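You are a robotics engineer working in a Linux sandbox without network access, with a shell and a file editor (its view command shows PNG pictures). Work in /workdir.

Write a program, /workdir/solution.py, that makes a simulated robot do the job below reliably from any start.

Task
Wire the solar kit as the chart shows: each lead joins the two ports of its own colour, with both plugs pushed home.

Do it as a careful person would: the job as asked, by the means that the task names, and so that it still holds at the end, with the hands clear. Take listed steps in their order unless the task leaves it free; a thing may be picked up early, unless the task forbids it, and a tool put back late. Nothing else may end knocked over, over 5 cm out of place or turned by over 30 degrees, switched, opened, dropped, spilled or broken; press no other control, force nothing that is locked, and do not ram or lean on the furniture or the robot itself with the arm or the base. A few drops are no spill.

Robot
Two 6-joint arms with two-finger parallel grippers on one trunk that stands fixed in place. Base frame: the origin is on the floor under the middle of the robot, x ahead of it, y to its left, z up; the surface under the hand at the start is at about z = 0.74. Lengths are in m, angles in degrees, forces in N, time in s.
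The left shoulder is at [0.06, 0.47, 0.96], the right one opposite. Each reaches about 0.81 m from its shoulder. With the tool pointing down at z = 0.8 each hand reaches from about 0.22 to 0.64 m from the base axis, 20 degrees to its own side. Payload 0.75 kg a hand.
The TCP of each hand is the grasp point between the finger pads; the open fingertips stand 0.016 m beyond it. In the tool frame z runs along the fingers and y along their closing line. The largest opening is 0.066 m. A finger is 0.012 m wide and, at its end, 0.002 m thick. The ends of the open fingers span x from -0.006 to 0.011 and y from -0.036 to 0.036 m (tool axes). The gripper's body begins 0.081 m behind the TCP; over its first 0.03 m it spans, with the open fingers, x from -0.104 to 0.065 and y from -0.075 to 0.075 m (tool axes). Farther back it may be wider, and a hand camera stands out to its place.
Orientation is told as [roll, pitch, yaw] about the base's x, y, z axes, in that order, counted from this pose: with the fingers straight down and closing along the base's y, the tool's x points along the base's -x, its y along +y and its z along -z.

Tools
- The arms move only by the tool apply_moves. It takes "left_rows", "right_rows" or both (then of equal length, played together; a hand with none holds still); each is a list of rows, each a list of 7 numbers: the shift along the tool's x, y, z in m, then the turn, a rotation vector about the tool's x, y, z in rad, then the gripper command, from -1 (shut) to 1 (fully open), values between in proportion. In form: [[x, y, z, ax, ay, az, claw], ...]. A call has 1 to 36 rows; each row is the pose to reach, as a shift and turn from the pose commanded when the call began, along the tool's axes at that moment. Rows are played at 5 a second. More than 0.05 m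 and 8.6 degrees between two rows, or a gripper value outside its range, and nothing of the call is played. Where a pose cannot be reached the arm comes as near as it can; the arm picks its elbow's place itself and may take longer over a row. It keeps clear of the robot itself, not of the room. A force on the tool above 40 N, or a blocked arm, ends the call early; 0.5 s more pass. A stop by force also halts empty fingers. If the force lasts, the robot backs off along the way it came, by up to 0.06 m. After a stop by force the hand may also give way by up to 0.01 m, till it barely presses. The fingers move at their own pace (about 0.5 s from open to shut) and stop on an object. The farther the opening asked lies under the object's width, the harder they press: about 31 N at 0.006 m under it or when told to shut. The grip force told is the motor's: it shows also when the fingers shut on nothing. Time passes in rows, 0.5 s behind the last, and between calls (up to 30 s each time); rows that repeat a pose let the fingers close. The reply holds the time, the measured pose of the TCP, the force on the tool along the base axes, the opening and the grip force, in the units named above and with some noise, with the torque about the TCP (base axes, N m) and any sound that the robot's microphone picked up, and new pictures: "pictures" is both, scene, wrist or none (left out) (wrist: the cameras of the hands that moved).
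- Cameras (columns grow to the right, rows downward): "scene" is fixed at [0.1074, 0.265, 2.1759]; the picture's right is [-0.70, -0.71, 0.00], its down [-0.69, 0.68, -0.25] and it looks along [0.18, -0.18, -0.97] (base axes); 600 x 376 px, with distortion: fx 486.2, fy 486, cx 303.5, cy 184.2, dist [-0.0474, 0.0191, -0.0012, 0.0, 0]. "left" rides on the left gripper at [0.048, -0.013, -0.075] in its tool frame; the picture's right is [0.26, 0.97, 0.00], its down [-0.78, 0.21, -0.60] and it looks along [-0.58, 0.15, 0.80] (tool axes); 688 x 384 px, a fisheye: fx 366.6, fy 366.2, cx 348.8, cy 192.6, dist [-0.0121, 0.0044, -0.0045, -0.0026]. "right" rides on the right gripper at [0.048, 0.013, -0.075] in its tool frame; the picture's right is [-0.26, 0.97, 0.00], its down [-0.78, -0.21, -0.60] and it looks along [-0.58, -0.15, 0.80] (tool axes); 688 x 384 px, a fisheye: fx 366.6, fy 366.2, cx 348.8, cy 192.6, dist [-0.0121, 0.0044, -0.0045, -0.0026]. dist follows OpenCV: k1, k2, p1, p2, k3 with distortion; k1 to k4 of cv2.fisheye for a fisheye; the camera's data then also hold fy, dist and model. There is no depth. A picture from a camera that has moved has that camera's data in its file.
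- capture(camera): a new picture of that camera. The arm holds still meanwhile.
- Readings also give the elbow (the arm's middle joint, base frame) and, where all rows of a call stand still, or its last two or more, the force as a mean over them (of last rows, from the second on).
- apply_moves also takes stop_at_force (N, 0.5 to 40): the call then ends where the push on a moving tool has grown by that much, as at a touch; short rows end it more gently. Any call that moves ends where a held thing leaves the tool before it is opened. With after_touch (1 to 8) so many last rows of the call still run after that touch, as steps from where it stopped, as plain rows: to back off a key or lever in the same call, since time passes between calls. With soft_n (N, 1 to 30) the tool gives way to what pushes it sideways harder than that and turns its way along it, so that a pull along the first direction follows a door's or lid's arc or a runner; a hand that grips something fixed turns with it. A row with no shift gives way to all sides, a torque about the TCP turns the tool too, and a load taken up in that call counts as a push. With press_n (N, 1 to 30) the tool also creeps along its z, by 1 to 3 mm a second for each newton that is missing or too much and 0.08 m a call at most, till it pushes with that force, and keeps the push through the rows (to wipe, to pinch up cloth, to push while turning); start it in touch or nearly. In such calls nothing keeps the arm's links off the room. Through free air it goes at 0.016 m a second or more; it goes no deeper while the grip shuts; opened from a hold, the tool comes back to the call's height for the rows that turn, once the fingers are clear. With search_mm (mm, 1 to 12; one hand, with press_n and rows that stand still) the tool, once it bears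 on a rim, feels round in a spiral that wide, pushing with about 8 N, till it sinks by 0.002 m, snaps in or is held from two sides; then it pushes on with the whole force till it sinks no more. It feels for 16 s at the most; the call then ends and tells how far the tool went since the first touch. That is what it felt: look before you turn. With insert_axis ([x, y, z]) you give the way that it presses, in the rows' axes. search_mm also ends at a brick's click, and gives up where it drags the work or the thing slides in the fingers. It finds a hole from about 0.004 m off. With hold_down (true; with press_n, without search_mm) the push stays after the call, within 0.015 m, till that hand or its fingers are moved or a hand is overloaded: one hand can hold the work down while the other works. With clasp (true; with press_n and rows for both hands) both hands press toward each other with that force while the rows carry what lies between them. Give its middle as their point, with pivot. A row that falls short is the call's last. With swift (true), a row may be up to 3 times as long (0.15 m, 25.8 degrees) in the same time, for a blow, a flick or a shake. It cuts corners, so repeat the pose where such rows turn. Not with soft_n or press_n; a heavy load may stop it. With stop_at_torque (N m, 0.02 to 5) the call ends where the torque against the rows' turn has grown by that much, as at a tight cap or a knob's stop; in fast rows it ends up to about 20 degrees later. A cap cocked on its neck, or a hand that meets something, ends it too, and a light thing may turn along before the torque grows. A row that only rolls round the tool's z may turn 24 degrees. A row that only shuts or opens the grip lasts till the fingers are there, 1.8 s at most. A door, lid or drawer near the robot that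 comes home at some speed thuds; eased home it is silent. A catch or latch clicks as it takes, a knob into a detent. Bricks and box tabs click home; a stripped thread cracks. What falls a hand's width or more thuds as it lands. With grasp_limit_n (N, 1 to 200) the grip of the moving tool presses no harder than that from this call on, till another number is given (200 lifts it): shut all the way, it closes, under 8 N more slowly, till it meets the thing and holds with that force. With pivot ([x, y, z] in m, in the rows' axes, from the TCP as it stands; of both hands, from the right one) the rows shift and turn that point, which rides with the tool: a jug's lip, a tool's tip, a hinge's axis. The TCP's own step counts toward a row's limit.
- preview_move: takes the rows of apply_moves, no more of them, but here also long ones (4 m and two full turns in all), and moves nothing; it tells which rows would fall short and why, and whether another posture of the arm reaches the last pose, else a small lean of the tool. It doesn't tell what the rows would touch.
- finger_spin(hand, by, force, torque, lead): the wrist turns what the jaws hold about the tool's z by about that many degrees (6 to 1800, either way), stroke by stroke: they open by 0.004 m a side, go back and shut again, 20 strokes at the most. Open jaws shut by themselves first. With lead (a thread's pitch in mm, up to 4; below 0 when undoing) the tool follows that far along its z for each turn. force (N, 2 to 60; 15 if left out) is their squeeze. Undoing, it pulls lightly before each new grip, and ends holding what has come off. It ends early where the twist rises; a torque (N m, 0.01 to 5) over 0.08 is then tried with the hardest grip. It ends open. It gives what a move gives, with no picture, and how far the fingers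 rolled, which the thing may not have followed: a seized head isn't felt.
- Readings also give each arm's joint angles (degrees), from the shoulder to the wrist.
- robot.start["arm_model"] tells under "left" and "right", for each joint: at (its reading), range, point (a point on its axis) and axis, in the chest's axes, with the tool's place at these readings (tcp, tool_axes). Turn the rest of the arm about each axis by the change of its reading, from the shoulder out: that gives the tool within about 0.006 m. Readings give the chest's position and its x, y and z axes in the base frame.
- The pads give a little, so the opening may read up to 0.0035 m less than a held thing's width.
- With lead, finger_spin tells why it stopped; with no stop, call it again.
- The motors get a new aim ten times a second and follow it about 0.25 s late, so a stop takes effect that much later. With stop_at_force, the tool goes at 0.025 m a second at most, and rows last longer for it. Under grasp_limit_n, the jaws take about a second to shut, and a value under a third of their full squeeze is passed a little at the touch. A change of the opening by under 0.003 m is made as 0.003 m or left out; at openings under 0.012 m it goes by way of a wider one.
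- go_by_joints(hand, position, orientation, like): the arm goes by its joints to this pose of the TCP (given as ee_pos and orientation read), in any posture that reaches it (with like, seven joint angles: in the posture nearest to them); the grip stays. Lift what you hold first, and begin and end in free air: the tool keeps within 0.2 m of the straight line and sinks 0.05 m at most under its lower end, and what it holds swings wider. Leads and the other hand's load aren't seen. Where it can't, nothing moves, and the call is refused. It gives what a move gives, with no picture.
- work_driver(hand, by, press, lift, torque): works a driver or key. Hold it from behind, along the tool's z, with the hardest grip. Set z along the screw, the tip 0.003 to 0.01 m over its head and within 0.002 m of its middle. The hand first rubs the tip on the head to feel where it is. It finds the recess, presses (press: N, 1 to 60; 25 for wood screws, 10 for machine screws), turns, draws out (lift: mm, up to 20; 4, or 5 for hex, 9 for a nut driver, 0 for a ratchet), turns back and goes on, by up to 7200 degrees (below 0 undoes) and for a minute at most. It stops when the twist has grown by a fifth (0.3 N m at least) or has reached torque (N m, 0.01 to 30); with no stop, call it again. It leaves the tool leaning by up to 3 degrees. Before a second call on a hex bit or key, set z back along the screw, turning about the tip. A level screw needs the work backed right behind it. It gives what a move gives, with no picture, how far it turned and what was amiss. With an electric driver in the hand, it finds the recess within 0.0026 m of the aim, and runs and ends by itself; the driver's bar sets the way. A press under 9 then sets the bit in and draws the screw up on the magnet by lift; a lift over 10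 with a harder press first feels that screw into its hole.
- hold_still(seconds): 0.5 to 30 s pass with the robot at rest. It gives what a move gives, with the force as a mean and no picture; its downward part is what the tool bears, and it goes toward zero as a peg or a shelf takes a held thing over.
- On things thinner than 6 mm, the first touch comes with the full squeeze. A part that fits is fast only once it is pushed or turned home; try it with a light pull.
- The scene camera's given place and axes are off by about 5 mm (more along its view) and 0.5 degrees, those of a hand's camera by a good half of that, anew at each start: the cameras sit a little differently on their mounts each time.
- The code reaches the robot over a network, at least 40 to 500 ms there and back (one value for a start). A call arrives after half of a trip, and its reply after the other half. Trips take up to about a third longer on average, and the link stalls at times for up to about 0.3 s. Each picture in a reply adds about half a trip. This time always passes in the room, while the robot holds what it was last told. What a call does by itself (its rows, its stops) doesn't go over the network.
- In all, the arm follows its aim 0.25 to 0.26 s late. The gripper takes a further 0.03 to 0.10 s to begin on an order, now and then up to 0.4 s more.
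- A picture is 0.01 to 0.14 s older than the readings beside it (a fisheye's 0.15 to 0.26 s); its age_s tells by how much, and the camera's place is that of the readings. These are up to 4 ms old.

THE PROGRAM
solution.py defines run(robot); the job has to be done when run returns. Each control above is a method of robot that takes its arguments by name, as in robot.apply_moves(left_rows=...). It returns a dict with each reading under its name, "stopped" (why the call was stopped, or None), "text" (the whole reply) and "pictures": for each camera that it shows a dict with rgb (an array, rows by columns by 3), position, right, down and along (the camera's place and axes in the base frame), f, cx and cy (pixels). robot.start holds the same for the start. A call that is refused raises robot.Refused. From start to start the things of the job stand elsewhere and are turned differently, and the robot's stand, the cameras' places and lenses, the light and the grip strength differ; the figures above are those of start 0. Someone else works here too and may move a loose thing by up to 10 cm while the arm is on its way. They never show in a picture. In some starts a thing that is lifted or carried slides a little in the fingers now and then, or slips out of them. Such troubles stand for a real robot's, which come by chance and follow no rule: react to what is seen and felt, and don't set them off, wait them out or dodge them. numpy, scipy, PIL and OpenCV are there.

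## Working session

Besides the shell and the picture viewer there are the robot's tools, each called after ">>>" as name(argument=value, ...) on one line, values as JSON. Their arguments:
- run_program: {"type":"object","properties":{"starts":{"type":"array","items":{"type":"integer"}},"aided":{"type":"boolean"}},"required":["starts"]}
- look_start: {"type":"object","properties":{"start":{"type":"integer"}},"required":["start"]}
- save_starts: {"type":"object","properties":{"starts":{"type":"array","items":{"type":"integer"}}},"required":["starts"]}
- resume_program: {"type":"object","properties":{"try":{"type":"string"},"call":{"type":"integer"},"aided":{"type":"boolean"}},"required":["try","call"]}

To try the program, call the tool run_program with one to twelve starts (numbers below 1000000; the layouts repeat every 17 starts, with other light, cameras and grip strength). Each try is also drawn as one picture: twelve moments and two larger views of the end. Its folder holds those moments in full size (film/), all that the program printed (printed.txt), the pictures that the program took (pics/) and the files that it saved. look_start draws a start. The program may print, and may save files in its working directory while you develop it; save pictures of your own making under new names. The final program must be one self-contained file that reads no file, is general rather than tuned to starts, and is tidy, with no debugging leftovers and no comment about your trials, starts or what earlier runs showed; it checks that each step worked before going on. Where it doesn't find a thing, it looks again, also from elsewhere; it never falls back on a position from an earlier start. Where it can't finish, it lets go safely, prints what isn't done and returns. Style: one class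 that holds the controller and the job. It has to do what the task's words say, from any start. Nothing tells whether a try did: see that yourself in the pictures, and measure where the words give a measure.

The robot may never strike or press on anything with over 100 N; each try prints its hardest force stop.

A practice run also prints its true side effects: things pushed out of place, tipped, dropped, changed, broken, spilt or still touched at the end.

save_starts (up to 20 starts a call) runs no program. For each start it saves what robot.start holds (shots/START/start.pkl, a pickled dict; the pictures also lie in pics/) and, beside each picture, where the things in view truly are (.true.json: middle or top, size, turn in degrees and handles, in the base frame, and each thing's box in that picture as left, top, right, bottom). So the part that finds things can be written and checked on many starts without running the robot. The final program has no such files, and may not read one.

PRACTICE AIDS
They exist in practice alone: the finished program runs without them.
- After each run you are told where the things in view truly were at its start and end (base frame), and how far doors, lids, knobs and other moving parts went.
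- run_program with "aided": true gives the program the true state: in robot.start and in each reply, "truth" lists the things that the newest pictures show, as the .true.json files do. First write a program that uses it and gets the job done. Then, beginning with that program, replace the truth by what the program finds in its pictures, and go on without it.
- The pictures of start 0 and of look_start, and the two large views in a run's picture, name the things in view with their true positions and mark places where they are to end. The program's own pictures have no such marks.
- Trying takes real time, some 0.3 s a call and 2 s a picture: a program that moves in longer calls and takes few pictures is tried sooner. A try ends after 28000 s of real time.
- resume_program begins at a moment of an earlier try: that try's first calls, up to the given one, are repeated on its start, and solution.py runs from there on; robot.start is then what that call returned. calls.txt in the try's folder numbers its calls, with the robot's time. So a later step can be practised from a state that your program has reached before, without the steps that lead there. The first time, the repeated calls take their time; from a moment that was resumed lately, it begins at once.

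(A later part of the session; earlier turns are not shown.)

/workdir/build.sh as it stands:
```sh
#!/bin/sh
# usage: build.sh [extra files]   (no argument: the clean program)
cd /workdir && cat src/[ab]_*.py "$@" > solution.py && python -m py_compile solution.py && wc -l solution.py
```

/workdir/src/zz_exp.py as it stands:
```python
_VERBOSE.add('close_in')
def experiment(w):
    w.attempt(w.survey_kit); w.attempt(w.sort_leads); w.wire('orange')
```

```bash
cd /workdir && mkdir -p dev/src_031 && cp src/* dev/src_031/ && cp dev/src_030/[ab]_*.py src/ && rm src/zz_exp.py && ./build.sh && wc solution.py && awk 'length>100' solution.py | head && cat solution.py | sed -n 1,520p
```

```text
1529 solution.py
 1529  8981 76924 solution.py
"""Wire the solar kit: each lead joins the two ports of its own colour.

The hand cameras and the joints are calibrated on the ports' rings. The leads are then lifted by
their cords and laid out side by side before their ports. Each plug is gripped by its sides,
measured in the fingers, pushed home till it snaps, and at the end pressed and looked at again.
"""
import re
from contextlib import suppress
from itertools import product
from types import SimpleNamespace as Record

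import cv2
import numpy as np
from scipy import ndimage
from scipy.optimize import least_squares
from scipy.sparse.csgraph import connected_components, dijkstra, minimum_spanning_tree
from scipy.spatial import KDTree, distance_matrix
from scipy.spatial.transform import Rotation

HANDS = ("left", "right")
SIDE = {"left": 1, "right": -1}
JOINTS = [0, 1, 3, 4, 5, 6]
FINGERS_DOWN = np.diag([-1.0, 1.0, -1.0, 1.0])
FULL_OPENING = 0.066
MOST_LAG = np.array([0.02, 0.02, 0.02, 0.05, 0.05, 0.05])
JOINT_STIFFNESS = np.array([70.0, 130.0, 180.0, 55.0, 150.0, 30.0])
MOST_WAIST_TORQUE = 8.0
UPWARD_STIFFNESS = 10000.0
# Usual errors of an arm: its six joints, its camera's place and turn, its mount's height and tilt.
ERROR_SPREAD = np.r_[np.radians([1.5, 1, 1, 2, 3, 3]), [0.003] * 3, [0.006] * 3,
                     0.003, 0.004, 0.004]

# The kit's parts (m). A plug's frame lies in the middle of its body, with x toward the pin.
TABLE = 0.74
PORT_HEIGHT = 0.042
RING_RADIUS = 0.0127
BODY = np.array([0.015, 0.007, 0.007])
ROUNDING = 0.0025
PIN_LENGTH, PIN_RADIUS = 0.010, 0.0024
SLEEVE_LENGTH, SLEEVE_RADII = 0.010, (0.0045, 0.0032)
PIN_TIP = np.array([BODY[0] + PIN_LENGTH, 0, 0])
SLEEVE_END = np.array([-BODY[0] - SLEEVE_LENGTH, 0, 0])
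LEAD_REACH, HALF_LEAD = 0.40, 0.217
LYING, CORD_LYING = TABLE + BODY[2], TABLE + 0.003
TABLE_DEPTH, TABLE_HALF_WIDTH = 0.326, 0.65
WOOD, GLOSS = (167, 121, 75), (200, 185, 165)
COLOURS = {
    "yellow": (200, 156, 28), "red": (175, 48, 38), "white": (205, 196, 182),
    "orange": (195, 97, 32), "green": (52, 122, 59), "blue": (58, 88, 150),
    "purple": (108, 56, 130),
}
LABEL = {colour: index for index, colour in enumerate(COLOURS)}
LEAST_TINT = {"yellow": 6, "red": 11, "white": 6, "orange": 3, "green": 9, "blue": 8, "purple": 7}
CONTROLLER_HALF_WIDTH = 0.14
STAND_FRONT = 0.183
OBSTACLE_TOPS = (0.945, 0.915, 0.845, 0.915)
GRIPPER_CORNERS = np.array([
    (x, side * y, z, 1) for side in (-1, 1) for z in (-0.081, -0.135)
    for x, y in ((-0.104, 0.025), (-0.03, 0.075), (0.03, 0.075), (0.065, 0.04))])

# Camera stations for the left hand, mirrored for the right: x, y, z, lean, yaw and roll.
STATIONS = [(0.36, 0.33, 0.92, 22, 0, 0), (0.42, 0.40, 0.87, 20, -20, 12),
            (0.43, 0.30, 0.84, 30, 25, -15), (0.42, 0.24, 0.88, 36, -5, 20),
            (0.44, 0.16, 0.85, 38, 20, -10), (0.42, 0.10, 0.84, 18, -20, 0),
            (0.45, 0.05, 0.86, 38, 0, 15)]
SWEEP = (0.09, 0.265, 0.44, 0.62)
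FIRST_LANE, LANE_WIDTH, LANE_DEPTH = 0.125, 0.12, 0.085
TRAVEL_HEIGHT, CARRY_HEIGHT = 0.87, 0.815
# The ways of a hand that holds a cord, ahead and up in shares of the length that hangs from it.
LIFTING = ((0.03, 0.25), (0.2, 0.7), (0.35, 1.3))
LAYING = ((0.88, 1.25), (1, 0.92), (0.75, 0.85), (0.45, 0.63), (0.15, 0.25), (0, 0.04), (-0.07, 0))
CORD_OPENING = 0.016
GRIP_POINT = (-0.004, 0, 0.012)
LEANS = (47, 44, 40, 35, 30, 26)
NARROW_OPENING, PORT_OPENING = 0.025, 0.031
FINGERTIP, FINGER_WIDTH, FINGER_THICKNESS = (-0.002, 0, 0.016), 0.012, 0.0025
# Strokes toward a port: how far short of home each ends, and the share of its miss that is learnt.
APPROACH = ((0.046, 1), (0.027, 0.7), (0.020, 0.5), (0.0155, 0.5), (0.012, 0.5), (0.0095, 0.5))
PIN_DEPTH = 0.007
PUSH_FORCES = (7, 12, 16, 20, 23, 26, 29)
FIRM_PUSH = 29
DOWN_SHARE, DOWN_STIFFNESS = 0.4, 2500.0
PULL_FORCES = (12, 20, 27, 33, 39, 45)

# How far a plug may be from where it is expected, along and about its own axes.
DOUBT_FOUND = np.r_[0.005, 0.005, 0.001, np.radians([2, 2, 15])]
DOUBT_LYING = np.r_[0.005, 0.005, 0.0015, np.radians([2, 3, 10])]
DOUBT_PROPPED = np.r_[0.004, 0.004, 0.003, np.radians([12, 7, 10])]
DOUBT_HELD = np.r_[0.003, 0.0015, 0.003, np.radians([1.5, 6, 1.5])]
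DOUBT_SEATED = np.r_[0.005, 0.0005, 0.0005, np.radians([4, 1, 1])]
DOUBT_STARTED = np.r_[0.004, 0.0015, 0.001, np.radians([4, 4, 4])]


class Trouble(Exception):
    """A step did not work."""


# ---------------------------------------------------------------- geometry

def frame(position=(0, 0, 0), turn=(0, 0, 0)):
    """Pose from a position and a rotation vector."""
    pose = np.eye(4)
    pose[:3, :3] = cv2.Rodrigues(np.array(turn, float))[0]
    pose[:3, 3] = position
    return pose


def turned(roll=0.0, pitch=0.0, yaw=0.0, at=(0, 0, 0)):
    """Pose from angles in degrees about the fixed x, y and z axes."""
    return frame(at, Rotation.from_euler("xyz", [roll, pitch, yaw], degrees=True).as_rotvec())


def inverse(pose):
    back = np.eye(4)
    back[:3, :3] = pose[:3, :3].T
    back[:3, 3] = -pose[:3, :3].T @ pose[:3, 3]
    return back


def carried(pose, points):
    return np.asarray(points) @ pose[:3, :3].T + pose[:3, 3]


def gap(goal, pose):
    """Shift and rotation vector, in the base's axes, that take pose to goal."""
    turn = Rotation.from_matrix(goal[:3, :3] @ pose[:3, :3].T).as_rotvec()
    return np.r_[goal[:3, 3] - pose[:3, 3], turn]


def distance(first, second):
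    return np.linalg.norm(first[:3, 3] - second[:3, 3])


def nudged(pose, step):
    """The pose after a shift, or a shift and a turn, in the base's axes."""
    moved = pose.copy()
    moved[:3, 3] += step[:3]
    if len(step) > 3:
        moved[:3, :3] = frame(turn=step[3:])[:3, :3] @ pose[:3, :3]
    return moved


def unit(vectors):
    return vectors / np.linalg.norm(vectors, axis=-1, keepdims=True)


def swivel(axis, angles):
    """Rotation matrices about one axis."""
    cross, angle = np.cross(np.eye(3), axis), np.asarray(angles)[..., None, None]
    return np.eye(3) + np.sin(angle) * cross + (1 - np.cos(angle)) * (cross @ cross)


def angle_about(axis, first, second):
    return np.arctan2(np.cross(first, second) @ axis,
                      (first * second).sum(-1) - (first @ axis) * (second @ axis))


def shifted(pose, x=0.0, y=0.0, z=0.0):
    """The pose, or a stack of poses, after a shift along its own axes."""
    return pose @ frame((x, y, z))


def raised(pose, height):
    return frame((0, 0, height)) @ pose


def heading(pose):
    return np.degrees(np.arctan2(pose[1, 0], pose[0, 0]))


def lean_of(hold):
    return np.degrees(np.arctan2(hold[0, 2], -hold[2, 2]))


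def hand_pose(position, lean, yaw=0.0, roll=0.0):
    """Tool pose with the fingers leaning forward from straight down by lean degrees."""
    return turned(roll, 0, yaw, position) @ turned(pitch=-lean) @ FINGERS_DOWN


def cord_hold(lean, yaw, tilt):
    """Tool pose, in a lying cord's frame, with the fingertips on the table astride the cord."""
    hold = turned(tilt, 0, yaw) @ hand_pose((0, 0, 0), lean)
    tip = carried(hold, np.add(FINGERTIP, (FINGER_WIDTH * (0.5 + 0.5 * np.sign(lean)), 0, 0)))
    lower_finger = abs(hold[2, 1]) * (CORD_OPENING / 2 + FINGER_THICKNESS)
    return nudged(hold, (0, 0, TABLE - CORD_LYING + lower_finger) - tip)


# ---------------------------------------------------------------- arms

def read_arm(model, chest):
    tool = np.eye(4)
    tool[:3, :3] = Rotation.from_matrix(np.array(model["tool_axes"]).T).as_matrix()
    tool[:3, 3] = np.add(model["tcp"], chest)
    return Record(at=np.radians(model["at"])[JOINTS], range=np.radians(model["range"])[JOINTS],
                  points=np.array(model["point"])[JOINTS] + chest,
                  axes=unit(np.array(model["axis"])[JOINTS]), tool=tool)


def links(arm, angles):
    """How each link has moved from the model's posture; angles may be a stack of postures."""
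    change = np.asarray(angles) - arm.at
    moved, chain = np.eye(4), []
    for index, (axis, point) in enumerate(zip(arm.axes, arm.points)):
        joint = np.tile(np.eye(4), change.shape[:-1] + (1, 1))
        joint[..., :3, :3] = swivel(axis, change[..., index])
        joint[..., :3, 3] = point - joint[..., :3, :3] @ point
        moved = moved @ joint
        chain.append(moved)
    return chain


def tool_at(arm, angles):
    return links(arm, angles)[-1] @ arm.tool


def mounting(arm, errors):
    """The motion of a whole arm by the errors of its mount."""
    shoulder = frame(arm.points[1])
    return shoulder @ frame((0, 0, errors[12]), (*errors[13:], 0)) @ inverse(shoulder)


def solve_joints(arm, goals):
    """Joint angles for a tool pose or a stack of them, elbow up; NaN where out of reach."""
    motion = goals @ inverse(arm.tool)
    shoulder, elbow, wrist = arm.points[[1, 2, 4]]
    upper, fore = np.linalg.norm([elbow - shoulder, wrist - elbow], axis=1)
    centre = (motion @ np.r_[wrist, 1])[..., :3] - shoulder
    angles = np.tile(arm.at, centre.shape[:-1] + (1,))

    def before(joint, vectors):
        return np.einsum("...ij,...i->...j", links(arm, angles)[joint - 1][..., :3, :3], vectors)

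    def bent(joint, vector):
        return swivel(arm.axes[joint], angles[..., joint] - arm.at[joint]) @ vector

    angles[..., 0] += angle_about(arm.axes[0], wrist - shoulder, centre)
    cosine = ((centre ** 2).sum(-1) - upper ** 2 - fore ** 2) / (2 * upper * fore)
    angles[..., 2] += np.arccos(np.where(np.abs(cosine) < 1, cosine, np.nan))
    angles[..., 2] -= angle_about(arm.axes[2], elbow - shoulder, wrist - elbow)
    angles[..., 1] += angle_about(arm.axes[1], elbow - shoulder + bent(2, wrist - elbow),
                                  before(1, centre))
    pointing = before(3, motion[..., :3, :3] @ arm.axes[5])
    angles[..., 4] = np.arccos(np.clip(pointing @ arm.axes[3], -1, 1))
    angles[..., 3] += angle_about(arm.axes[3], bent(4, arm.axes[5]), pointing)
    angles[..., 5] += angle_about(arm.axes[5], arm.axes[4],
                                  before(5, motion[..., :3, :3] @ arm.axes[4]))
    return (angles + np.pi) % (2 * np.pi) - np.pi


def levers(arm, angles, point):
    """How a point on the tool moves with each joint."""
    return np.array([np.cross(link[:3, :3] @ axis, point - carried(link, centre))
                     for link, axis, centre in zip(links(arm, angles), arm.axes, arm.points)])


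def joint_margin(arm, angles):
    """Degrees left to the nearest joint stop, stretched elbow or straight wrist."""
    lowest = np.maximum(arm.range[:, 0], np.radians([-180, -180, 25, -180, 5, -180]))
    margin = np.minimum(angles - lowest, arm.range[:, 1] - angles).min(-1)
    return np.nan_to_num(np.degrees(margin), nan=-180)


# ---------------------------------------------------------------- pictures

def project(view, points):
    """Pixels of base-frame points in a hand camera's fisheye picture."""
    local = (np.asarray(points) - view.pose[:3, 3]) @ view.pose[:3, :3]
    radius = np.hypot(local[..., 0], local[..., 1]) + 1e-12
    angle = np.minimum(np.arctan2(radius, local[..., 2]), 1.3)
    bent = angle * np.polyval(view.lens, angle ** 2)
    return local[..., :2] * (bent / radius)[..., None] * view.focal + view.middle


def rays(view, pixels):
    """Base-frame directions of a hand camera's pixels."""
    flat = (np.asarray(pixels, float) - view.middle) / view.focal
    bent = np.linalg.norm(flat, axis=-1, keepdims=True) + 1e-12
    angle = bent
    for _ in range(6):
        angle = bent / np.polyval(view.lens, angle ** 2)
    return np.concatenate([flat / bent * np.sin(angle), np.cos(angle)], -1) @ view.pose[:3, :3].T


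def in_picture(view, pixels):
    return ((pixels > 1) & (pixels < np.flip(view.rgb.shape[:2]) - 2)).all(-1)


def sample(image, pixels):
    """The image's values at these pixels; zero outside it."""
    grid = np.asarray(pixels, np.float32)
    flat = grid if grid.ndim == 3 else grid.reshape(1, -1, 2)
    values = cv2.remap(image, flat[..., 0], flat[..., 1], cv2.INTER_LINEAR)
    return values.reshape(grid.shape[:-1] + image.shape[2:])


def chroma(rgb):
    """Colour with the brightness taken out."""
    rgb = np.asarray(rgb, np.float32) + 4
    return rgb / rgb.sum(-1, keepdims=True)


def colour_name(rgb):
    """The lead colour nearest in hue, or white where there is little hue."""
    row = np.float32([[rgb, *COLOURS.values()]])
    hue, saturation, _ = cv2.cvtColor(row, cv2.COLOR_RGB2HSV)[0].T
    if saturation[0] < 0.33 and not 190 < hue[0] < 330:
        return "white"
    apart = np.abs((hue[1:] - hue[0] + 180) % 360 - 180) + 360 * (saturation[1:] < 0.33)
    return list(COLOURS)[apart.argmin()]


def fit_circle(points):
    terms = np.c_[2 * points, np.ones(len(points))]
    *middle, rest = np.linalg.lstsq(terms, (points ** 2).sum(1), rcond=None)[0]
    radius = np.sqrt(rest + np.dot(middle, middle))
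    return np.array(middle), radius, np.abs(np.linalg.norm(points - middle, axis=1) - radius)


def find_rings(view, face):
    """Whole port rings in a picture. The ports lie in the yz plane of the pose face."""
    axes, eye = face[:3, :3], view.pose[:3, 3]
    light = cv2.GaussianBlur(view.rgb.max(2), (0, 0), 0.7)
    angles = np.linspace(0, 2 * np.pi, 48, endpoint=False)
    spokes = np.c_[np.cos(angles), np.sin(angles)]
    scale = np.linspace(0.72, 1.3, 40)

    def toward(flat):
        return np.concatenate([np.ones(flat.shape[:-1] + (1,)), flat], -1) @ axes.T

    rings = []
    for level in np.geomspace(45, 190, 10):
        outlines, tree = cv2.findContours((light > level).astype(np.uint8), cv2.RETR_CCOMP,
                                          cv2.CHAIN_APPROX_NONE)
        for outline, (_, _, hole, parent) in zip(outlines, tree[0] if outlines else []):
            if parent >= 0 or hole < 0 or not 40 < len(outline) < 500:
                continue
            ahead = rays(view, outline[:, 0]) @ axes
            if ahead[:, 0].min() < 0.45:
                continue
            middle, radius, error = fit_circle(ahead[:, 1:] / ahead[:, :1])
            if error.mean() > 0.06 * radius or any(
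                    np.linalg.norm(middle - ring.flat) < radius for ring in rings):
                continue
            for _ in range(2):
                flat = middle + radius * scale[None, :, None] * spokes[:, None]
                colours = sample(view.rgb, project(view, eye + toward(flat)))
                colour = np.median(colours[:, :4], (0, 1))
                profile = colours[..., colour.argmax()]
                half = (profile[:, :4].mean(1) + profile[:, -12:].min(1)) / 2
                edge = [np.interp(-h, np.maximum.accumulate(-p), scale)
                        for h, p in zip(half, profile)]
                middle, radius, error = fit_circle(middle + radius * np.c_[edge] * spokes)
            hub = sample(light, project(view, eye + toward(middle + 0.4 * radius * spokes)))
            if error.max() < 0.07 * radius and np.median(hub) < 0.75 * colour.max():
                rings.append(Record(flat=middle, rgb=colour, ray=unit(toward(middle)),
                                    place=eye + toward(middle) * RING_RADIUS / radius))
    return rings


# ---------------------------------------------------------------- plugs in pictures

def plug_distance(points):
    """How far points in a plug's frame lie outside its body, pin, sleeve and cord."""
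    body = np.linalg.norm(np.maximum(np.abs(points) - BODY + ROUNDING, 0), axis=-1) - ROUNDING
    radius = np.interp(-points[..., 0] - BODY[0], [-0.001, 0, SLEEVE_LENGTH],
                       [PIN_RADIUS, *SLEEVE_RADII])
    stem = np.linalg.norm(points[..., 1:], axis=-1) - radius
    return np.minimum(body, np.maximum(stem, points[..., 0] - BODY[0] - PIN_LENGTH))


def plug_edges():
    """The rounded edges of body and sleeve, as middles, directions and radii."""
    edges = [(np.insert(signs, axis, share) * (BODY - ROUNDING), np.eye(3)[axis], ROUNDING)
             for axis, count in enumerate((10, 6, 6)) for signs in product((-1.0, 1.0), repeat=2)
             for share in np.linspace(-1, 1, count)]
    edges += [((-BODY[0] - share * SLEEVE_LENGTH, 0, 0), np.eye(3)[0],
               np.interp(share, (0, 1), SLEEVE_RADII)) for share in np.linspace(0.25, 0.9, 4)]
    return [np.array(column) for column in zip(*edges * 2)]


PLUG_EDGES = plug_edges()


def plug_outline(eye):
    """Points on a plug's outline and their normals, for an eye; all in the plug's frame."""
    middles, along, radii = PLUG_EDGES
    normals = unit(np.cross(middles - eye, along))
    normals[len(normals) // 2:] *= -1
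    points = middles + radii[:, None] * normals
    past = unit(points - eye)[:, None] * np.linspace(-0.05, 0.05, 41)[:, None]
    free = plug_distance(past + (points + 0.0007 * normals)[:, None]).min(1) > 0.0005
    return points[free], normals[free]


def likeness(rgb, colour):
    """How much of a lead's colour the pixels hold, beyond what wood or its gloss could."""
    own = np.float32(COLOURS[colour])
    others = unit(np.float32([WOOD] if colour == "white" else [WOOD, GLOSS]))
    tests = own - (others @ own)[:, None] * others
    amount = (rgb @ (tests.T / (tests @ own))).min(-1)
    if colour == "white":
        amount = np.minimum(amount, rgb.sum(-1) / own.sum() - 0.12)
    return 0.08 * np.log(amount.clip(0) + 0.08)


def fit_plug(view, colour, guess, doubt, reach=0.004):
    """Fit a plug's outline to a picture, from a guess with this doubt in its own axes.

    The score is the share of the outline that lies on an edge of the plug's colour."""
    if colour not in view.likeness:
        view.likeness[colour] = likeness(view.smooth, colour)
    image, change = view.likeness[colour], np.zeros(6)
    for wide in reach * np.array([1, 0.7, 0.5, 0.35, 0.25, 0.25]):
        pose = guess @ frame(change[:3], change[3:])
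        eye = carried(inverse(pose), view.pose[:3, 3])
        points, normals = plug_outline(eye)
        if len(points) < 10:
            return Record(colour=colour, pose=guess, score=0.0)
        pixel = np.linalg.norm(eye) / view.focal[0]
        steps = np.arange(-wide - 3 * pixel, wide + 3 * pixel, pixel / 3)
        pixels = project(view, carried(pose, points[:, None] + steps[:, None] * normals[:, None]))
        fall = -7.5 * ndimage.gaussian_filter1d(sample(image, pixels), 3, order=1, mode="nearest")
        best = (fall * np.exp(-0.5 * (steps / (1.2 * wide)) ** 2)).argmax(1)
        weight = np.clip(fall[np.arange(len(best)), best] / 0.03, 0, 1)
        sharp = np.linalg.norm(np.gradient(sample(view.smooth, pixels), axis=1), axis=-1)
        best = (sharp * np.exp(-0.5 * ((steps - steps[best, None]) / (2 * pixel)) ** 2)).argmax(1)
        weight *= in_picture(view, pixels).all(1)
        slopes = np.c_[normals, np.cross(points, normals)]
        step, noise = np.zeros(6), max(1.4 * pixel, 0.0003)
        for _ in range(8):
            error = steps[best] - slopes @ step
            trust = slopes.T * weight / (1 + (error / max(wide / 3, noise / 2)) ** 2) / noise ** 2
            step = np.linalg.solve(trust @ slopes + np.diag(doubt ** -2.0),
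                                   trust @ steps[best] - change / doubt ** 2)
        change += step
    agrees = weight * (np.abs(error) < max(1.5 * pixel, 0.0005))
    return Record(colour=colour, pose=guess @ frame(change[:3], change[3:]), score=agrees.mean())


def best_fit(view, colour, likely, doubt, others, wider):
    """Fit from the likely pose and, if that fits poorly, from other guesses with a wider doubt."""
    best = fit_plug(view, colour, likely, doubt)
    if best.score < 0.8:
        other = max((fit_plug(view, colour, guess, wider) for guess in others),
                    key=lambda plug: plug.score)
        best = other if other.score > best.score + 0.08 else best
    return best


def fit_held(view, colour, likely):
    """Fit a plug between the fingers, where it may have tipped or slid."""
    fits = []
    for handicap, slides, pitches in ((0, [0], [0]), (0.03, [0], (-9, 9)),
                                      (0.08, (-0.006, 0, 0.006), (-18, 0, 18))):
        for x, pitch in product(slides, pitches):
            plug = fit_plug(view, colour, likely @ turned(pitch=pitch, at=(x, 0, 0)), DOUBT_HELD)
            fits.append((plug.score - handicap, plug))
        best = max(fits, key=lambda fit: fit[0])[1]
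        if handicap and best.score > 0.7:
            break
    return best


def propped(pose, eye):
    """Poses of a plug resting on cords that look much like this one from the eye."""
    toward = (eye - pose[:3, 3]) / (eye[2] - pose[2, 3])
    return [nudged(pose, toward * (LYING + height - pose[2, 3])) @ turned(roll, pitch)
            for height in (0.002, 0.009, 0.017)
            for roll, pitch in ((0, 0), (0, 12), (0, -12), (-28, 0), (28, 0))]


def tints(rgb):
    """Redness and blueness, in units of the table's own grain, and brightness."""
    red, green, blue = np.moveaxis(np.log(np.asarray(rgb, np.float32) + 4), -1, 0)
    return np.stack([(red - green) / 0.03, (blue - green) / 0.06, red], -1)


def lead_pixels(rgb):
    """For each pixel the index of the lead colour that it shows; -1 for none, NaN for a finger.

    Light changes the colours, but hardly the way in which they differ from the table's."""
    coarse = rgb[4::8, 4::8]
    plain = (np.linalg.norm(chroma(coarse) - chroma(WOOD), axis=-1) < 0.08) & (coarse[..., 0] > 50)
    usual = np.median(tints(coarse[plain]), 0) if plain.sum() > 30 else tints(WOOD)
    table = ndimage.median_filter(np.where(plain[..., None], tints(coarse), usual), (11, 11, 1))
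    apart = tints(rgb) - cv2.resize(table, rgb.shape[1::-1])
    tint, light, level = apart[..., :2], apart[..., 2], rgb.max(-1) / np.exp(usual[2])
    labels = (tint @ unit((tints(list(COLOURS.values())) - tints(WOOD))[:, :2]).T).argmax(-1)
    cold = np.isin(labels, (LABEL["white"], LABEL["blue"]))
    labels[cold] = np.where(light[cold] > -0.15, LABEL["white"], LABEL["blue"])
    least = np.array([LEAST_TINT[colour] for colour in COLOURS])[labels] - 10 * light.clip(-0.3, 0)
    least += 4 * (cold & (level < 0.5))
    labels[(np.linalg.norm(tint, axis=-1) < least) | (level < 0.25)] = -1
    # In glare, only the rim of an orange plug differs from the wood.
    rimmed = cv2.morphologyEx(np.uint8(labels == LABEL["orange"]), cv2.MORPH_CLOSE,
                              cv2.getStructuringElement(cv2.MORPH_ELLIPSE, (29, 29)))
    labels[(rimmed > 0) & (labels < 0) & ((light > 0.04) | (rgb[..., 0] > 250))] = LABEL["orange"]
    hidden = ndimage.binary_opening((level < 0.42) & (labels < 0), np.ones((13, 13)))
    hidden = ndimage.binary_dilation(hidden, iterations=3) & (labels < 0)
    return np.where(hidden, np.nan, labels).astype(np.float32)


def labels_at(view, points):
    """The lead colours that a picture shows at these places; -1 for none, NaN outside it."""
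    pixels = project(view, points)
    inside = in_picture(view, pixels)
    column, row = np.moveaxis(np.where(inside[..., None], pixels.round(), 0).astype(int), -1, 0)
    return np.where(inside, view.labels[row, column], np.nan)


def hidden_by(view, pose, points, beyond=0.002):
    """Whether the camera sees these points through a plug at this pose, or close by it."""
    eye, points = (carried(inverse(pose), place) for place in (view.pose[:3, 3], points))
    along = np.linalg.norm(eye) + np.arange(-0.03, 0.031, 0.003)[:, None]
    return plug_distance(eye + unit(points - eye)[..., None, :] * along).min(-1) < beyond


def crowding(view, plug):
    """Share of the room that the fingers need at a plug in which other things lie."""
    beside, top = (carried(plug.pose, list(product(np.arange(-0.02, 0.015, 0.002), across, [z])))
```

```bash
cd /workdir && sed -n 520,960p solution.py
```

```text
    beside, top = (carried(plug.pose, list(product(np.arange(-0.02, 0.015, 0.002), across, [z])))
                   for across, z in ((np.r_[-16:-8:2, 10:18:2] / 1000, -0.003),
                                     ((-0.003, 0, 0.003), BODY[2])))
    cords = labels_at(view, beside[~hidden_by(view, plug.pose, beside)]) >= 0
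    over = labels_at(view, top[hidden_by(view, plug.pose, top, -0.001)])
    return cords.mean() + np.mean((over >= 0) & (over != LABEL[plug.colour]))


def is_solid(view, plug):
    """Whether a fitted outline is all in sight and filled with its colour, but for cords on it."""
    body = list(product(np.arange(-0.013, 0.013, 0.001), np.linspace(-0.004, 0.004, 5), [0.005]))
    sleeve = [(x, 0, 0) for x in np.arange(-0.026, -0.014, 0.001)]
    shown = labels_at(view, carried(plug.pose, body + sleeve))
    return (np.mean(shown == LABEL[plug.colour]) > 0.55 and np.mean(shown < 0) < 0.15
            and np.mean(np.isnan(shown)) < 0.03)


def table_places(middle, reach, kit_front, step=0.002):
    """A grid of places on the table, round a middle and short of the kit."""
    low = np.maximum(middle[:2] - reach, (kit_front - TABLE_DEPTH, -TABLE_HALF_WIDTH))
    high = np.minimum(middle[:2] + reach, (kit_front - 0.01, TABLE_HALF_WIDTH))
    return np.stack(np.meshgrid(*map(np.arange, low, high, (step, step)), CORD_LYING), -1)[:, :, 0]


def find_plugs(view, colour, kit_front, seated):
    """The plugs of a colour that lie near the camera, leaving out those at the seated poses."""
    eye = view.pose[:3, 3]
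    places = table_places(eye, 0.3, kit_front) + (0, 0, LYING - CORD_LYING)
    thick = ndimage.uniform_filter(1.0 * (labels_at(view, places) == LABEL[colour]), 7) > 0.55
    middles = places[thick & (np.linalg.norm(places - eye, axis=-1) < 1.45 * (eye[2] - TABLE))]
    middles = middles[::1 + len(middles) // 800]
    for pose in seated:
        middles = middles[~hidden_by(view, pose, middles)]
    within = [(x, y, 0.002, 1.0) for x in (-0.012, -0.004, 0.004, 0.012) for y in (-0.005, 0.005)]
    within += [(x, 0, -0.001, 0.9) for x in (-0.020, -0.025, -0.030, -0.036)]
    around = [(x, y, 0, -0.6) for x in (-0.026, -0.010, 0.010) for y in (-0.014, 0.014)]
    around += [(x, y, 0, -0.45) for x in (0.026, 0.034) for y in (-0.007, -0.003, 0, 0.003, 0.007)]
    probes, worth = np.split(np.array(within + around), [3], axis=1)
    yaws = np.arange(0, 360, 10)
    probes = np.array([carried(turned(yaw=yaw), probes) for yaw in yaws])
    shown = labels_at(view, middles[:, None, None] + probes)
    match = np.where(np.isnan(shown), 0.3, shown == LABEL[colour]) @ worth[:, 0]
    plugs = []
    for _ in range(4):
        if not match.size or match.max() < 7:
            break
        place, turn = np.unravel_index(match.argmax(), match.shape)
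        guess = turned(yaw=yaws[turn], at=middles[place])
        plug = best_fit(view, colour, guess, DOUBT_FOUND, propped(guess, eye)[::5], DOUBT_PROPPED)
        match[np.linalg.norm(middles - middles[place], axis=1) < 0.008] = 0
        if plug.score > 0.55 and is_solid(view, plug) and all(
                plug_distance(carried(inverse(other.pose), plug.pose[:3, 3])) > 0.004
                for other in plugs):
            plug.crowding, plug.eye = crowding(view, plug), eye
            plugs.append(plug)
            match[plug_distance(carried(inverse(plug.pose), middles)) < 0.005] = 0
    return plugs


def next_aim(misses):
    """Where a hole most likely is, across a port, given where the pin did not go in."""
    places = np.stack(np.meshgrid(*[np.arange(-0.004, 0.0041, 0.00025)] * 2), -1)
    chance = np.exp(-0.5 * (places ** 2).sum(-1) / 0.0012 ** 2)
    for miss in misses:
        chance *= 1 - 0.85 * np.exp(-(((places - miss) ** 2).sum(-1) / 0.0018 ** 2) ** 2)
    return places.reshape(-1, 2)[ndimage.gaussian_filter(chance, 4).argmax()]


# ---------------------------------------------------------------- cords in pictures

def fused_labels(views, points):
    """The lead colours at these places, each as the nearest camera that sees it shows it."""
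    shown = np.array([labels_at(view, points) for view in views])
    ranges = np.array([np.linalg.norm(points - view.pose[:3, 3], axis=-1) for view in views])
    nearest = np.where(np.isnan(shown), np.inf, ranges).argmin(0)
    return np.take_along_axis(shown, nearest[None], 0)[0]


def areas(mask):
    """For each cell of a mask the size of the patch that it belongs to."""
    patches, _ = ndimage.label(mask, np.ones((3, 3)))
    return np.bincount(patches.ravel())[patches] * mask


def trace_lead(colour, places, labels, anchor):
    """A lead's points, how far along its cord each is from a loose plug, and where it is buried.

    The anchor is where the cord leaves a seated plug, if there is one. None if it is not seen."""
    own = areas(labels == LABEL[colour]) >= 10
    points, bulk = places[own], areas(ndimage.gaussian_filter(1.0 * own, 2.5) > 0.7)[own]
    if len(points) < 100:
        return None
    tree = KDTree(points)
    steps = tree.sparse_distance_matrix(tree, 0.04).tocsr()
    steps.data += 2 * (steps.data - 0.012).clip(0)
    _, parts = connected_components(steps)
    sizes = np.bincount(parts)[parts]
    away = 1.0 * sizes if anchor is None else np.linalg.norm(points - anchor, axis=1)

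    def walk(starts):
        return np.nan_to_num(dijkstra(steps, indices=starts, min_only=True), posinf=np.nan)

    # The plugs are a lead's thick parts or, where these hardly show, the far ends of its cord.
    along = walk(np.nanargmax(walk(np.where(sizes == sizes.max(), away, np.inf).argmin())))
    ends = (along < 0.03) | (along > np.nanmax(along) - 0.03) & (anchor is None)
    bulk *= (sizes > sizes.max() / 3) & (away > 0.03)
    if bulk.max() > (25 if np.nanmax(along) > 0.37 else 8):
        ends = bulk > bulk.max() / 3
    along = walk(np.flatnonzero(ends))
    first, second = (points[index] for index in minimum_spanning_tree(steps).nonzero())
    gaps = (first + second)[np.linalg.norm(first - second, axis=1) > 0.005] / 2
    cells = np.round((gaps - places[0, 0]) / (places[1, 1, 0] - places[0, 0, 0])).astype(int)
    over = labels[cells[:, 1], cells[:, 0]]
    return Record(colour=colour, points=points[along < 1], along=along[along < 1], anchor=anchor,
                  buried=gaps[(over >= 0) & (over != LABEL[colour])])


def cord_poses(points, places):
    """Poses that lie along a cord, which is given by its points, near these places."""
    weight = np.exp(-0.5 * (distance_matrix(places, points) / 0.006) ** 2)
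    middles = weight @ points / weight.sum(1, keepdims=True)
    offsets = (points - middles[:, None]) @ (1, 1j, 0)
    yaws = np.angle((weight * offsets ** 2).sum(1), deg=True) / 2
    return np.array([turned(yaw=yaw, at=middle) for yaw, middle in zip(yaws, middles)])


def covered(poses, points, back, ahead, aside):
    """How many of the points lie in a box about each pose."""
    x, y, _ = np.moveaxis((points - poses[:, None, :3, 3]) @ poses[:, :3, :3], -1, 0)
    return ((x > -back) & (x < ahead) & (np.abs(y) < aside)).sum(1)


class SolarKitWiring:
    """Controller for both arms, and the job."""

    def __init__(self, robot):
        self.robot = robot
        self.reading = robot.start
        chest = np.array(robot.start["chest position"])
        self.arm = {hand: read_arm(robot.start["arm_model"][hand], chest) for hand in HANDS}
        self.errors = {hand: np.zeros(len(ERROR_SPREAD)) for hand in HANDS}
        self.aim = {hand: self.read_pose(hand) for hand in HANDS}
        self.goal = dict(self.aim)
        self.lag = {hand: np.zeros(6) for hand in HANDS}
        self.opening = {hand: FULL_OPENING for hand in HANDS}
        self.face = np.eye(4)
        self.middle = 0.0
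        self.ports = []
        self.sightings = []
        self.lanes = {}
        self.leads = {}
        self.litter = np.zeros((0, 3))
        self.whereabouts = {}
        self.bad_spots = np.zeros((0, 3))
        self.held = {}
        self.snapped = False

    # ------------------------------------------------------------ where the hands are

    def joints(self, hand):
        return np.radians(self.reading[hand + "_joint angles"])[JOINTS]

    def read_pose(self, hand):
        angles, place = self.reading[hand + "_orientation"], self.reading[hand + "_ee_pos"]
        return turned(*angles, at=place) @ FINGERS_DOWN

    def correction(self, hand, angles, errors=None):
        """The motion from a hand's pose as the motors read it to its true pose."""
        arm, errors = self.arm[hand], self.errors[hand] if errors is None else errors
        true = mounting(arm, errors) @ links(arm, angles + errors[:6])[-1]
        return true @ np.linalg.inv(links(arm, angles)[-1])

    def pose(self, hand):
        return self.correction(hand, self.joints(hand)) @ self.read_pose(hand)

    def posture(self, hand, poses):
        """Joint readings for a true tool pose, or a stack of them."""
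        arm, errors = self.arm[hand], self.errors[hand]
        return solve_joints(arm, inverse(mounting(arm, errors)) @ poses) - errors[:6]

    def margin(self, hand, poses):
        """Degrees that the joints have to spare at these poses; below zero where one is barred."""
        corners = np.einsum("...ij,kj->...ki", poses, GRIPPER_CORNERS)[..., :3]
        depth, along, _ = np.moveaxis(carried(inverse(self.face), corners), -1, 0)
        tall = np.abs(along - self.middle) > CONTROLLER_HALF_WIDTH
        floor = np.select([tall & (depth > 0.014), tall & (depth > -0.002), depth > -0.004,
                           corners[..., 0] < STAND_FRONT], OBSTACLE_TOPS, TABLE + 0.02)
        margin = joint_margin(self.arm[hand], self.posture(hand, poses))
        return np.where((corners[..., 2] > floor).all(-1), margin, -180)

    def margin_along(self, hand, first, last):
        """The same for straight strokes, on which the wrist must not swing round."""
        swing = np.abs(self.posture(hand, first) - self.posture(hand, last)).max(-1)
        margin = np.minimum(self.margin(hand, first), self.margin(hand, last))
        return np.where(swing < 1.0, margin, -180)

    def reachable(self, hand, poses):
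        return [pose for pose in poses if not np.isnan(self.posture(hand, pose)).any()]

    # ------------------------------------------------------------ moving

    def path(self, hand, goals, pace):
        """Commands through the goals: straight where the joints allow, turning by the joints."""
        arm, pose = self.arm[hand], self.aim[hand]
        angles = solve_joints(arm, pose)
        if not np.abs(angles - self.joints(hand)).max() < 0.5:
            angles = self.joints(hand)
        commands = []
        for goal in goals:
            end = self.posture(hand, goal)
            if np.isnan(end).any():
                raise Trouble(f"the {hand} hand cannot reach {np.round(goal[:3, 3], 3)}")
            target = nudged(inverse(self.correction(hand, end)) @ goal, self.lag[hand])
            first, last = gap(pose, tool_at(arm, angles)), gap(target, tool_at(arm, end))

            def poses(count, straight):
                shares = np.linspace(0, 1, count + 1)
                stack = np.array([nudged(tool_at(arm, angles + share * (end - angles)),
                                         first + share * (last - first)) for share in shares])
                if straight:
                    stack[:, :3, 3] = np.linspace(pose[:3, 3], target[:3, 3], count + 1)
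                return stack

            straight = joint_margin(arm, solve_joints(arm, poses(20, True)[2:-2])).min() > 0
            fine = poses(20, straight)
            steps = 20 * np.array([gap(*pair) for pair in zip(fine[1:], fine)])
            shift, turn = np.linalg.norm(steps.reshape(-1, 2, 3), axis=2).max(0)
            count = int(1 + max(shift / pace, turn / 0.135, np.abs(end - angles).max() / 0.16))
            commands += list(poses(count, straight)[1:])
            pose, angles = target, end
        return commands

    def play(self, commands, **options):
        """One call of apply_moves. Tells whether all of its rows were played."""
        rows = {}
        for hand, poses in commands.items():
            claw = float(np.clip(2 * self.opening[hand] / FULL_OPENING - 1, -1, 1))
            steps = [gap(inverse(self.aim[hand]) @ pose, np.eye(4)) for pose in poses]
            rows[hand + "_rows"] = [step.tolist() + [claw] for step in steps]
        try:
            self.reading = self.robot.apply_moves(**rows, **options)
        except self.robot.Refused as refusal:
            raise Trouble(f"a move was refused: {refusal}") from None
        for sound in re.findall(r"\b(snap|pop)\b", self.reading["text"]):
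            self.snapped = sound == "snap"
            for port in self.ports:
                port.sure &= self.snapped
        for hand in HANDS:
            if self.reading["stopped"]:
                self.aim[hand] = self.read_pose(hand)
            elif hand in commands:
                self.aim[hand] = commands[hand][-1]
        return not self.reading["stopped"] and "out of reach" not in self.reading["text"]

    def move(self, goals, pace=0.035, rest=0, **options):
        """Take the hands through their lists of true poses. Tells whether they got through."""
        commands = {hand: self.path(hand, poses, pace) or [self.aim[hand]]
                    for hand, poses in goals.items()}
        count = max(map(len, commands.values())) + rest
        for hand, poses in commands.items():
            poses += poses[-1:] * (count - len(poses))
            self.goal[hand] = goals[hand][-1] if goals[hand] else self.goal[hand]
        for first in range(0, count, 36):
            if not self.play({hand: poses[first:first + 36] for hand, poses in commands.items()},
                             **options):
                return False
        return True

    def settle(self, hand, share=1.0):
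        """Learn how far the arm rests from its goal, so that the next move makes up for it."""
        miss = gap(self.goal[hand], self.pose(hand))
        self.lag[hand] = np.clip(self.lag[hand] + share * miss, -MOST_LAG, MOST_LAG)

    def stroke(self, hand, *goals, pace=0.012):
        if not self.move({hand: list(goals)}, pace, rest=1):
            raise Trouble(f"the {hand} hand was stopped on its way")

    def set_fingers(self, hand, opening):
        self.opening[hand] = opening
        self.move({hand: []}, rest=2)

    # ------------------------------------------------------------ looking and calibrating

    def look(self, hand, at_ports=False):
        """A new picture of a hand's camera; one of the ports also refines the calibration."""
        view = self.take_in(hand, self.robot.capture(camera=hand)["pictures"][hand])
        if at_ports and self.note_rings(view):
            self.calibrate()
            view.pose = self.camera(hand, view.joints, view.read, self.errors[hand])
        return view

    def take_in(self, hand, picture):
        read = np.eye(4)
        axes = np.array([picture["right"], picture["down"], picture["along"]]).T
        read[:3, :3], read[:3, 3] = Rotation.from_matrix(axes).as_matrix(), picture["position"]
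        view = Record(hand=hand, rgb=np.asarray(picture["rgb"], np.float32), read=read,
                      joints=self.joints(hand), lens=np.r_[np.flip(picture["dist"]), 1.0],
                      focal=np.array([picture["f"], picture["fy"]]),
                      middle=np.array([picture["cx"], picture["cy"]]))
        view.smooth, view.likeness = cv2.GaussianBlur(view.rgb, (0, 0), 0.7), {}
        view.labels = lead_pixels(view.smooth)
        view.pose = self.camera(hand, view.joints, read, self.errors[hand])
        return view

    def camera(self, hand, angles, read, errors):
        return self.correction(hand, angles, errors) @ read @ frame(errors[6:9], errors[9:12])

    def note_rings(self, view):
        """Match the rings in a picture with the ports, adding ports not seen before."""
        count = len(self.sightings)
        for ring in find_rings(view, self.face):
            depth, along, height = carried(inverse(self.face), ring.place)
            known = len(self.sightings) > 20
            if abs(ring.place[2] - TABLE - PORT_HEIGHT) > 0.035 or ring.place[0] > 0.7 or (
                    known and np.hypot(depth, height) > 0.025):
                continue
            colour = colour_name(ring.rgb)
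            same = [port for port in self.ports
                    if port.colour == colour and abs(port.along - along) < 0.06]
            if not same:
                same = [Record(colour=colour, along=along, index=len(self.ports), seen=0,
                               roll=0, grip=None, home=False, sure=False)]
                self.ports += same
            same[0].seen += 1
            self.sightings.append(Record(
                hand=view.hand, joints=view.joints, read=view.read, port=same[0].index,
                colour=colour, rgb=ring.rgb, ray=ring.ray @ view.pose[:3, :3],
                range=np.linalg.norm(ring.place - view.pose[:3, 3])))
        return len(self.sightings) > count

    def calibrate(self):
        """Fit the errors of arms and cameras, and the row of ports, to all sightings of rings."""
        count, stacks = 2 * len(ERROR_SPREAD), {}
        for hand in HANDS:
            seen = [vars(s) for s in self.sightings if s.hand == hand]
            if seen:
                stacks[hand] = Record(**{key: np.array([s[key] for s in seen]) for key in seen[0]})

        def unpack(values):
            errors, (x, yaw), along = np.split(values, [count, count + 2])
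            face = frame((x, 0, TABLE + PORT_HEIGHT), (0, 0, yaw))
            return dict(zip(HANDS, errors.reshape(2, -1))), face, along

        def misfit(values):
            errors, face, along = unpack(values)
            parts = [[face[1, 0] / 0.2], *(errors[hand] / ERROR_SPREAD for hand in HANDS)]
            for hand, seen in stacks.items():
                eyes = self.camera(hand, seen.joints, seen.read, errors[hand])
                offset = face[:3, 3] + np.outer(along[seen.port], face[:3, 1]) - eyes[:, :3, 3]
                local = np.einsum("nij,ni->nj", eyes[:, :3, :3], offset)
                miss = np.r_[(unit(local) - seen.ray).ravel() / 0.002,
                             (np.linalg.norm(local, axis=1) / seen.range - 1) / 0.03]
                parts.append(miss / (1 + (miss / 2.8) ** 2) ** 0.25)
            return np.concatenate(parts)

        start = np.r_[self.errors["left"], self.errors["right"], self.face[0, 3] or 0.55,
                      np.radians(heading(self.face)), [port.along for port in self.ports]]
        self.errors, self.face, along = unpack(
            least_squares(misfit, start, x_scale=0.01, max_nfev=15).x)
        for port, place in zip(self.ports, along):
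            port.along = place

    def survey_kit(self):
        """Look at the ports from many sides, which calibrates both arms, till all are known."""
        routes = {"left": STATIONS, "right": STATIONS[:1] + STATIONS[:0:-1]}
        for aside in (0.0, 0.025, -0.015):
            for stations in zip(*routes.values()):
                self.move({hand: [hand_pose((x, SIDE[hand] * (y + aside), z), lean,
                                            SIDE[hand] * yaw, SIDE[hand] * roll)]
                           for hand, (x, y, z, lean, yaw, roll) in zip(HANDS, stations)}, rest=2)
                for hand in HANDS:
                    self.look(hand, at_ports=True)
            sure = [port for colour in COLOURS for port in self.ports_of(colour) if port.seen > 1]
            if len(sure) == 2 * len(COLOURS):
                break
        if len(sure) < len(COLOURS):
            raise Trouble("the kit's ports were not found")
        self.plan_lanes(np.median([port.along for port in sure]))

    def plan_lanes(self, median):
        """Give each lead a lane on the table, in the order of the ports from the middle out."""
        pairs = [sorted(self.ports_of(colour), key=lambda port: abs(port.along - median))
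                 for colour in COLOURS if len(self.ports_of(colour)) == 2]
        self.middle = np.median([inner.along for inner, _ in pairs] or [median])
        taken = []
        for _, outer in sorted(pairs, key=lambda pair: abs(pair[1].along - self.middle)):
            side = np.sign(outer.along - self.middle)
            out = FIRST_LANE + LANE_WIDTH * taken.count(side)
            self.lanes[outer.colour] = self.middle + side * out
            self.whereabouts[outer.colour] = self.lane_place(self.lanes[outer.colour])[:3, 3]
            taken.append(side)

    def lane_place(self, along):
        """Where the plugs lie in a lane."""
        return self.face @ frame((-LANE_DEPTH, along, CORD_LYING - self.face[2, 3]))

    def ports_of(self, colour):
        """The two ports of a colour, from left to right."""
        ports = sorted((port for port in self.ports if port.colour == colour),
                       key=lambda port: -port.seen)
        return sorted(ports[:2], key=lambda port: -port.along)

    def home(self, port, roll=None):
        """The pose of a plug that is pushed home in a port."""
        return self.face @ turned(port.roll if roll is None else roll, at=(-BODY[0], port.along, 0))

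    def seated(self, colour):
        return [self.home(port) for port in self.ports_of(colour) if port.grip]

    # ------------------------------------------------------------ getting about

    def aloft(self, hand, pose):
        """The pose above this one in which a hand is clear of the table and the kit."""
        back, height = (0.09, CARRY_HEIGHT) if hand in self.held else (0.06, TRAVEL_HEIGHT)
        return nudged(pose, (min(self.face[0, 3] - back - pose[0, 3], 0), 0,
                             max(height - pose[2, 3], 0)))

    def make_room(self, hand, goals):
        other = HANDS[hand == "left"]
        if min(SIDE[hand] * (goal[1, 3] - self.goal[other][1, 3]) for goal in goals) < 0.38:
            self.park(other)

    def travel(self, hand, *goals):
        """Up, across and down to the goals, with the other hand out of the way."""
        self.make_room(hand, goals)
        self.lag[hand] = np.zeros(6)
        start = self.pose(hand)
        route = [shifted(start, z=-0.04)] if start[2, 3] < TABLE + 0.04 else []
        route += [self.aloft(hand, pose) for pose in (route[0] if route else start, goals[0])]
        self.stroke(hand, *self.reachable(hand, route), *goals,
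                    pace=0.027 if hand in self.held else 0.042)

    def approach(self, hand, grasp, opening):
        """Take the open fingers to a little short of a grasp."""
        self.opening[hand] = opening
        self.travel(hand, *self.reachable(hand, [shifted(grasp, z=-0.09)]), shifted(grasp, z=-0.05))
        self.settle(hand)

    def park(self, hand):
        self.travel(hand, hand_pose((0.35, SIDE[hand] * 0.5, 0.92), 0))
```

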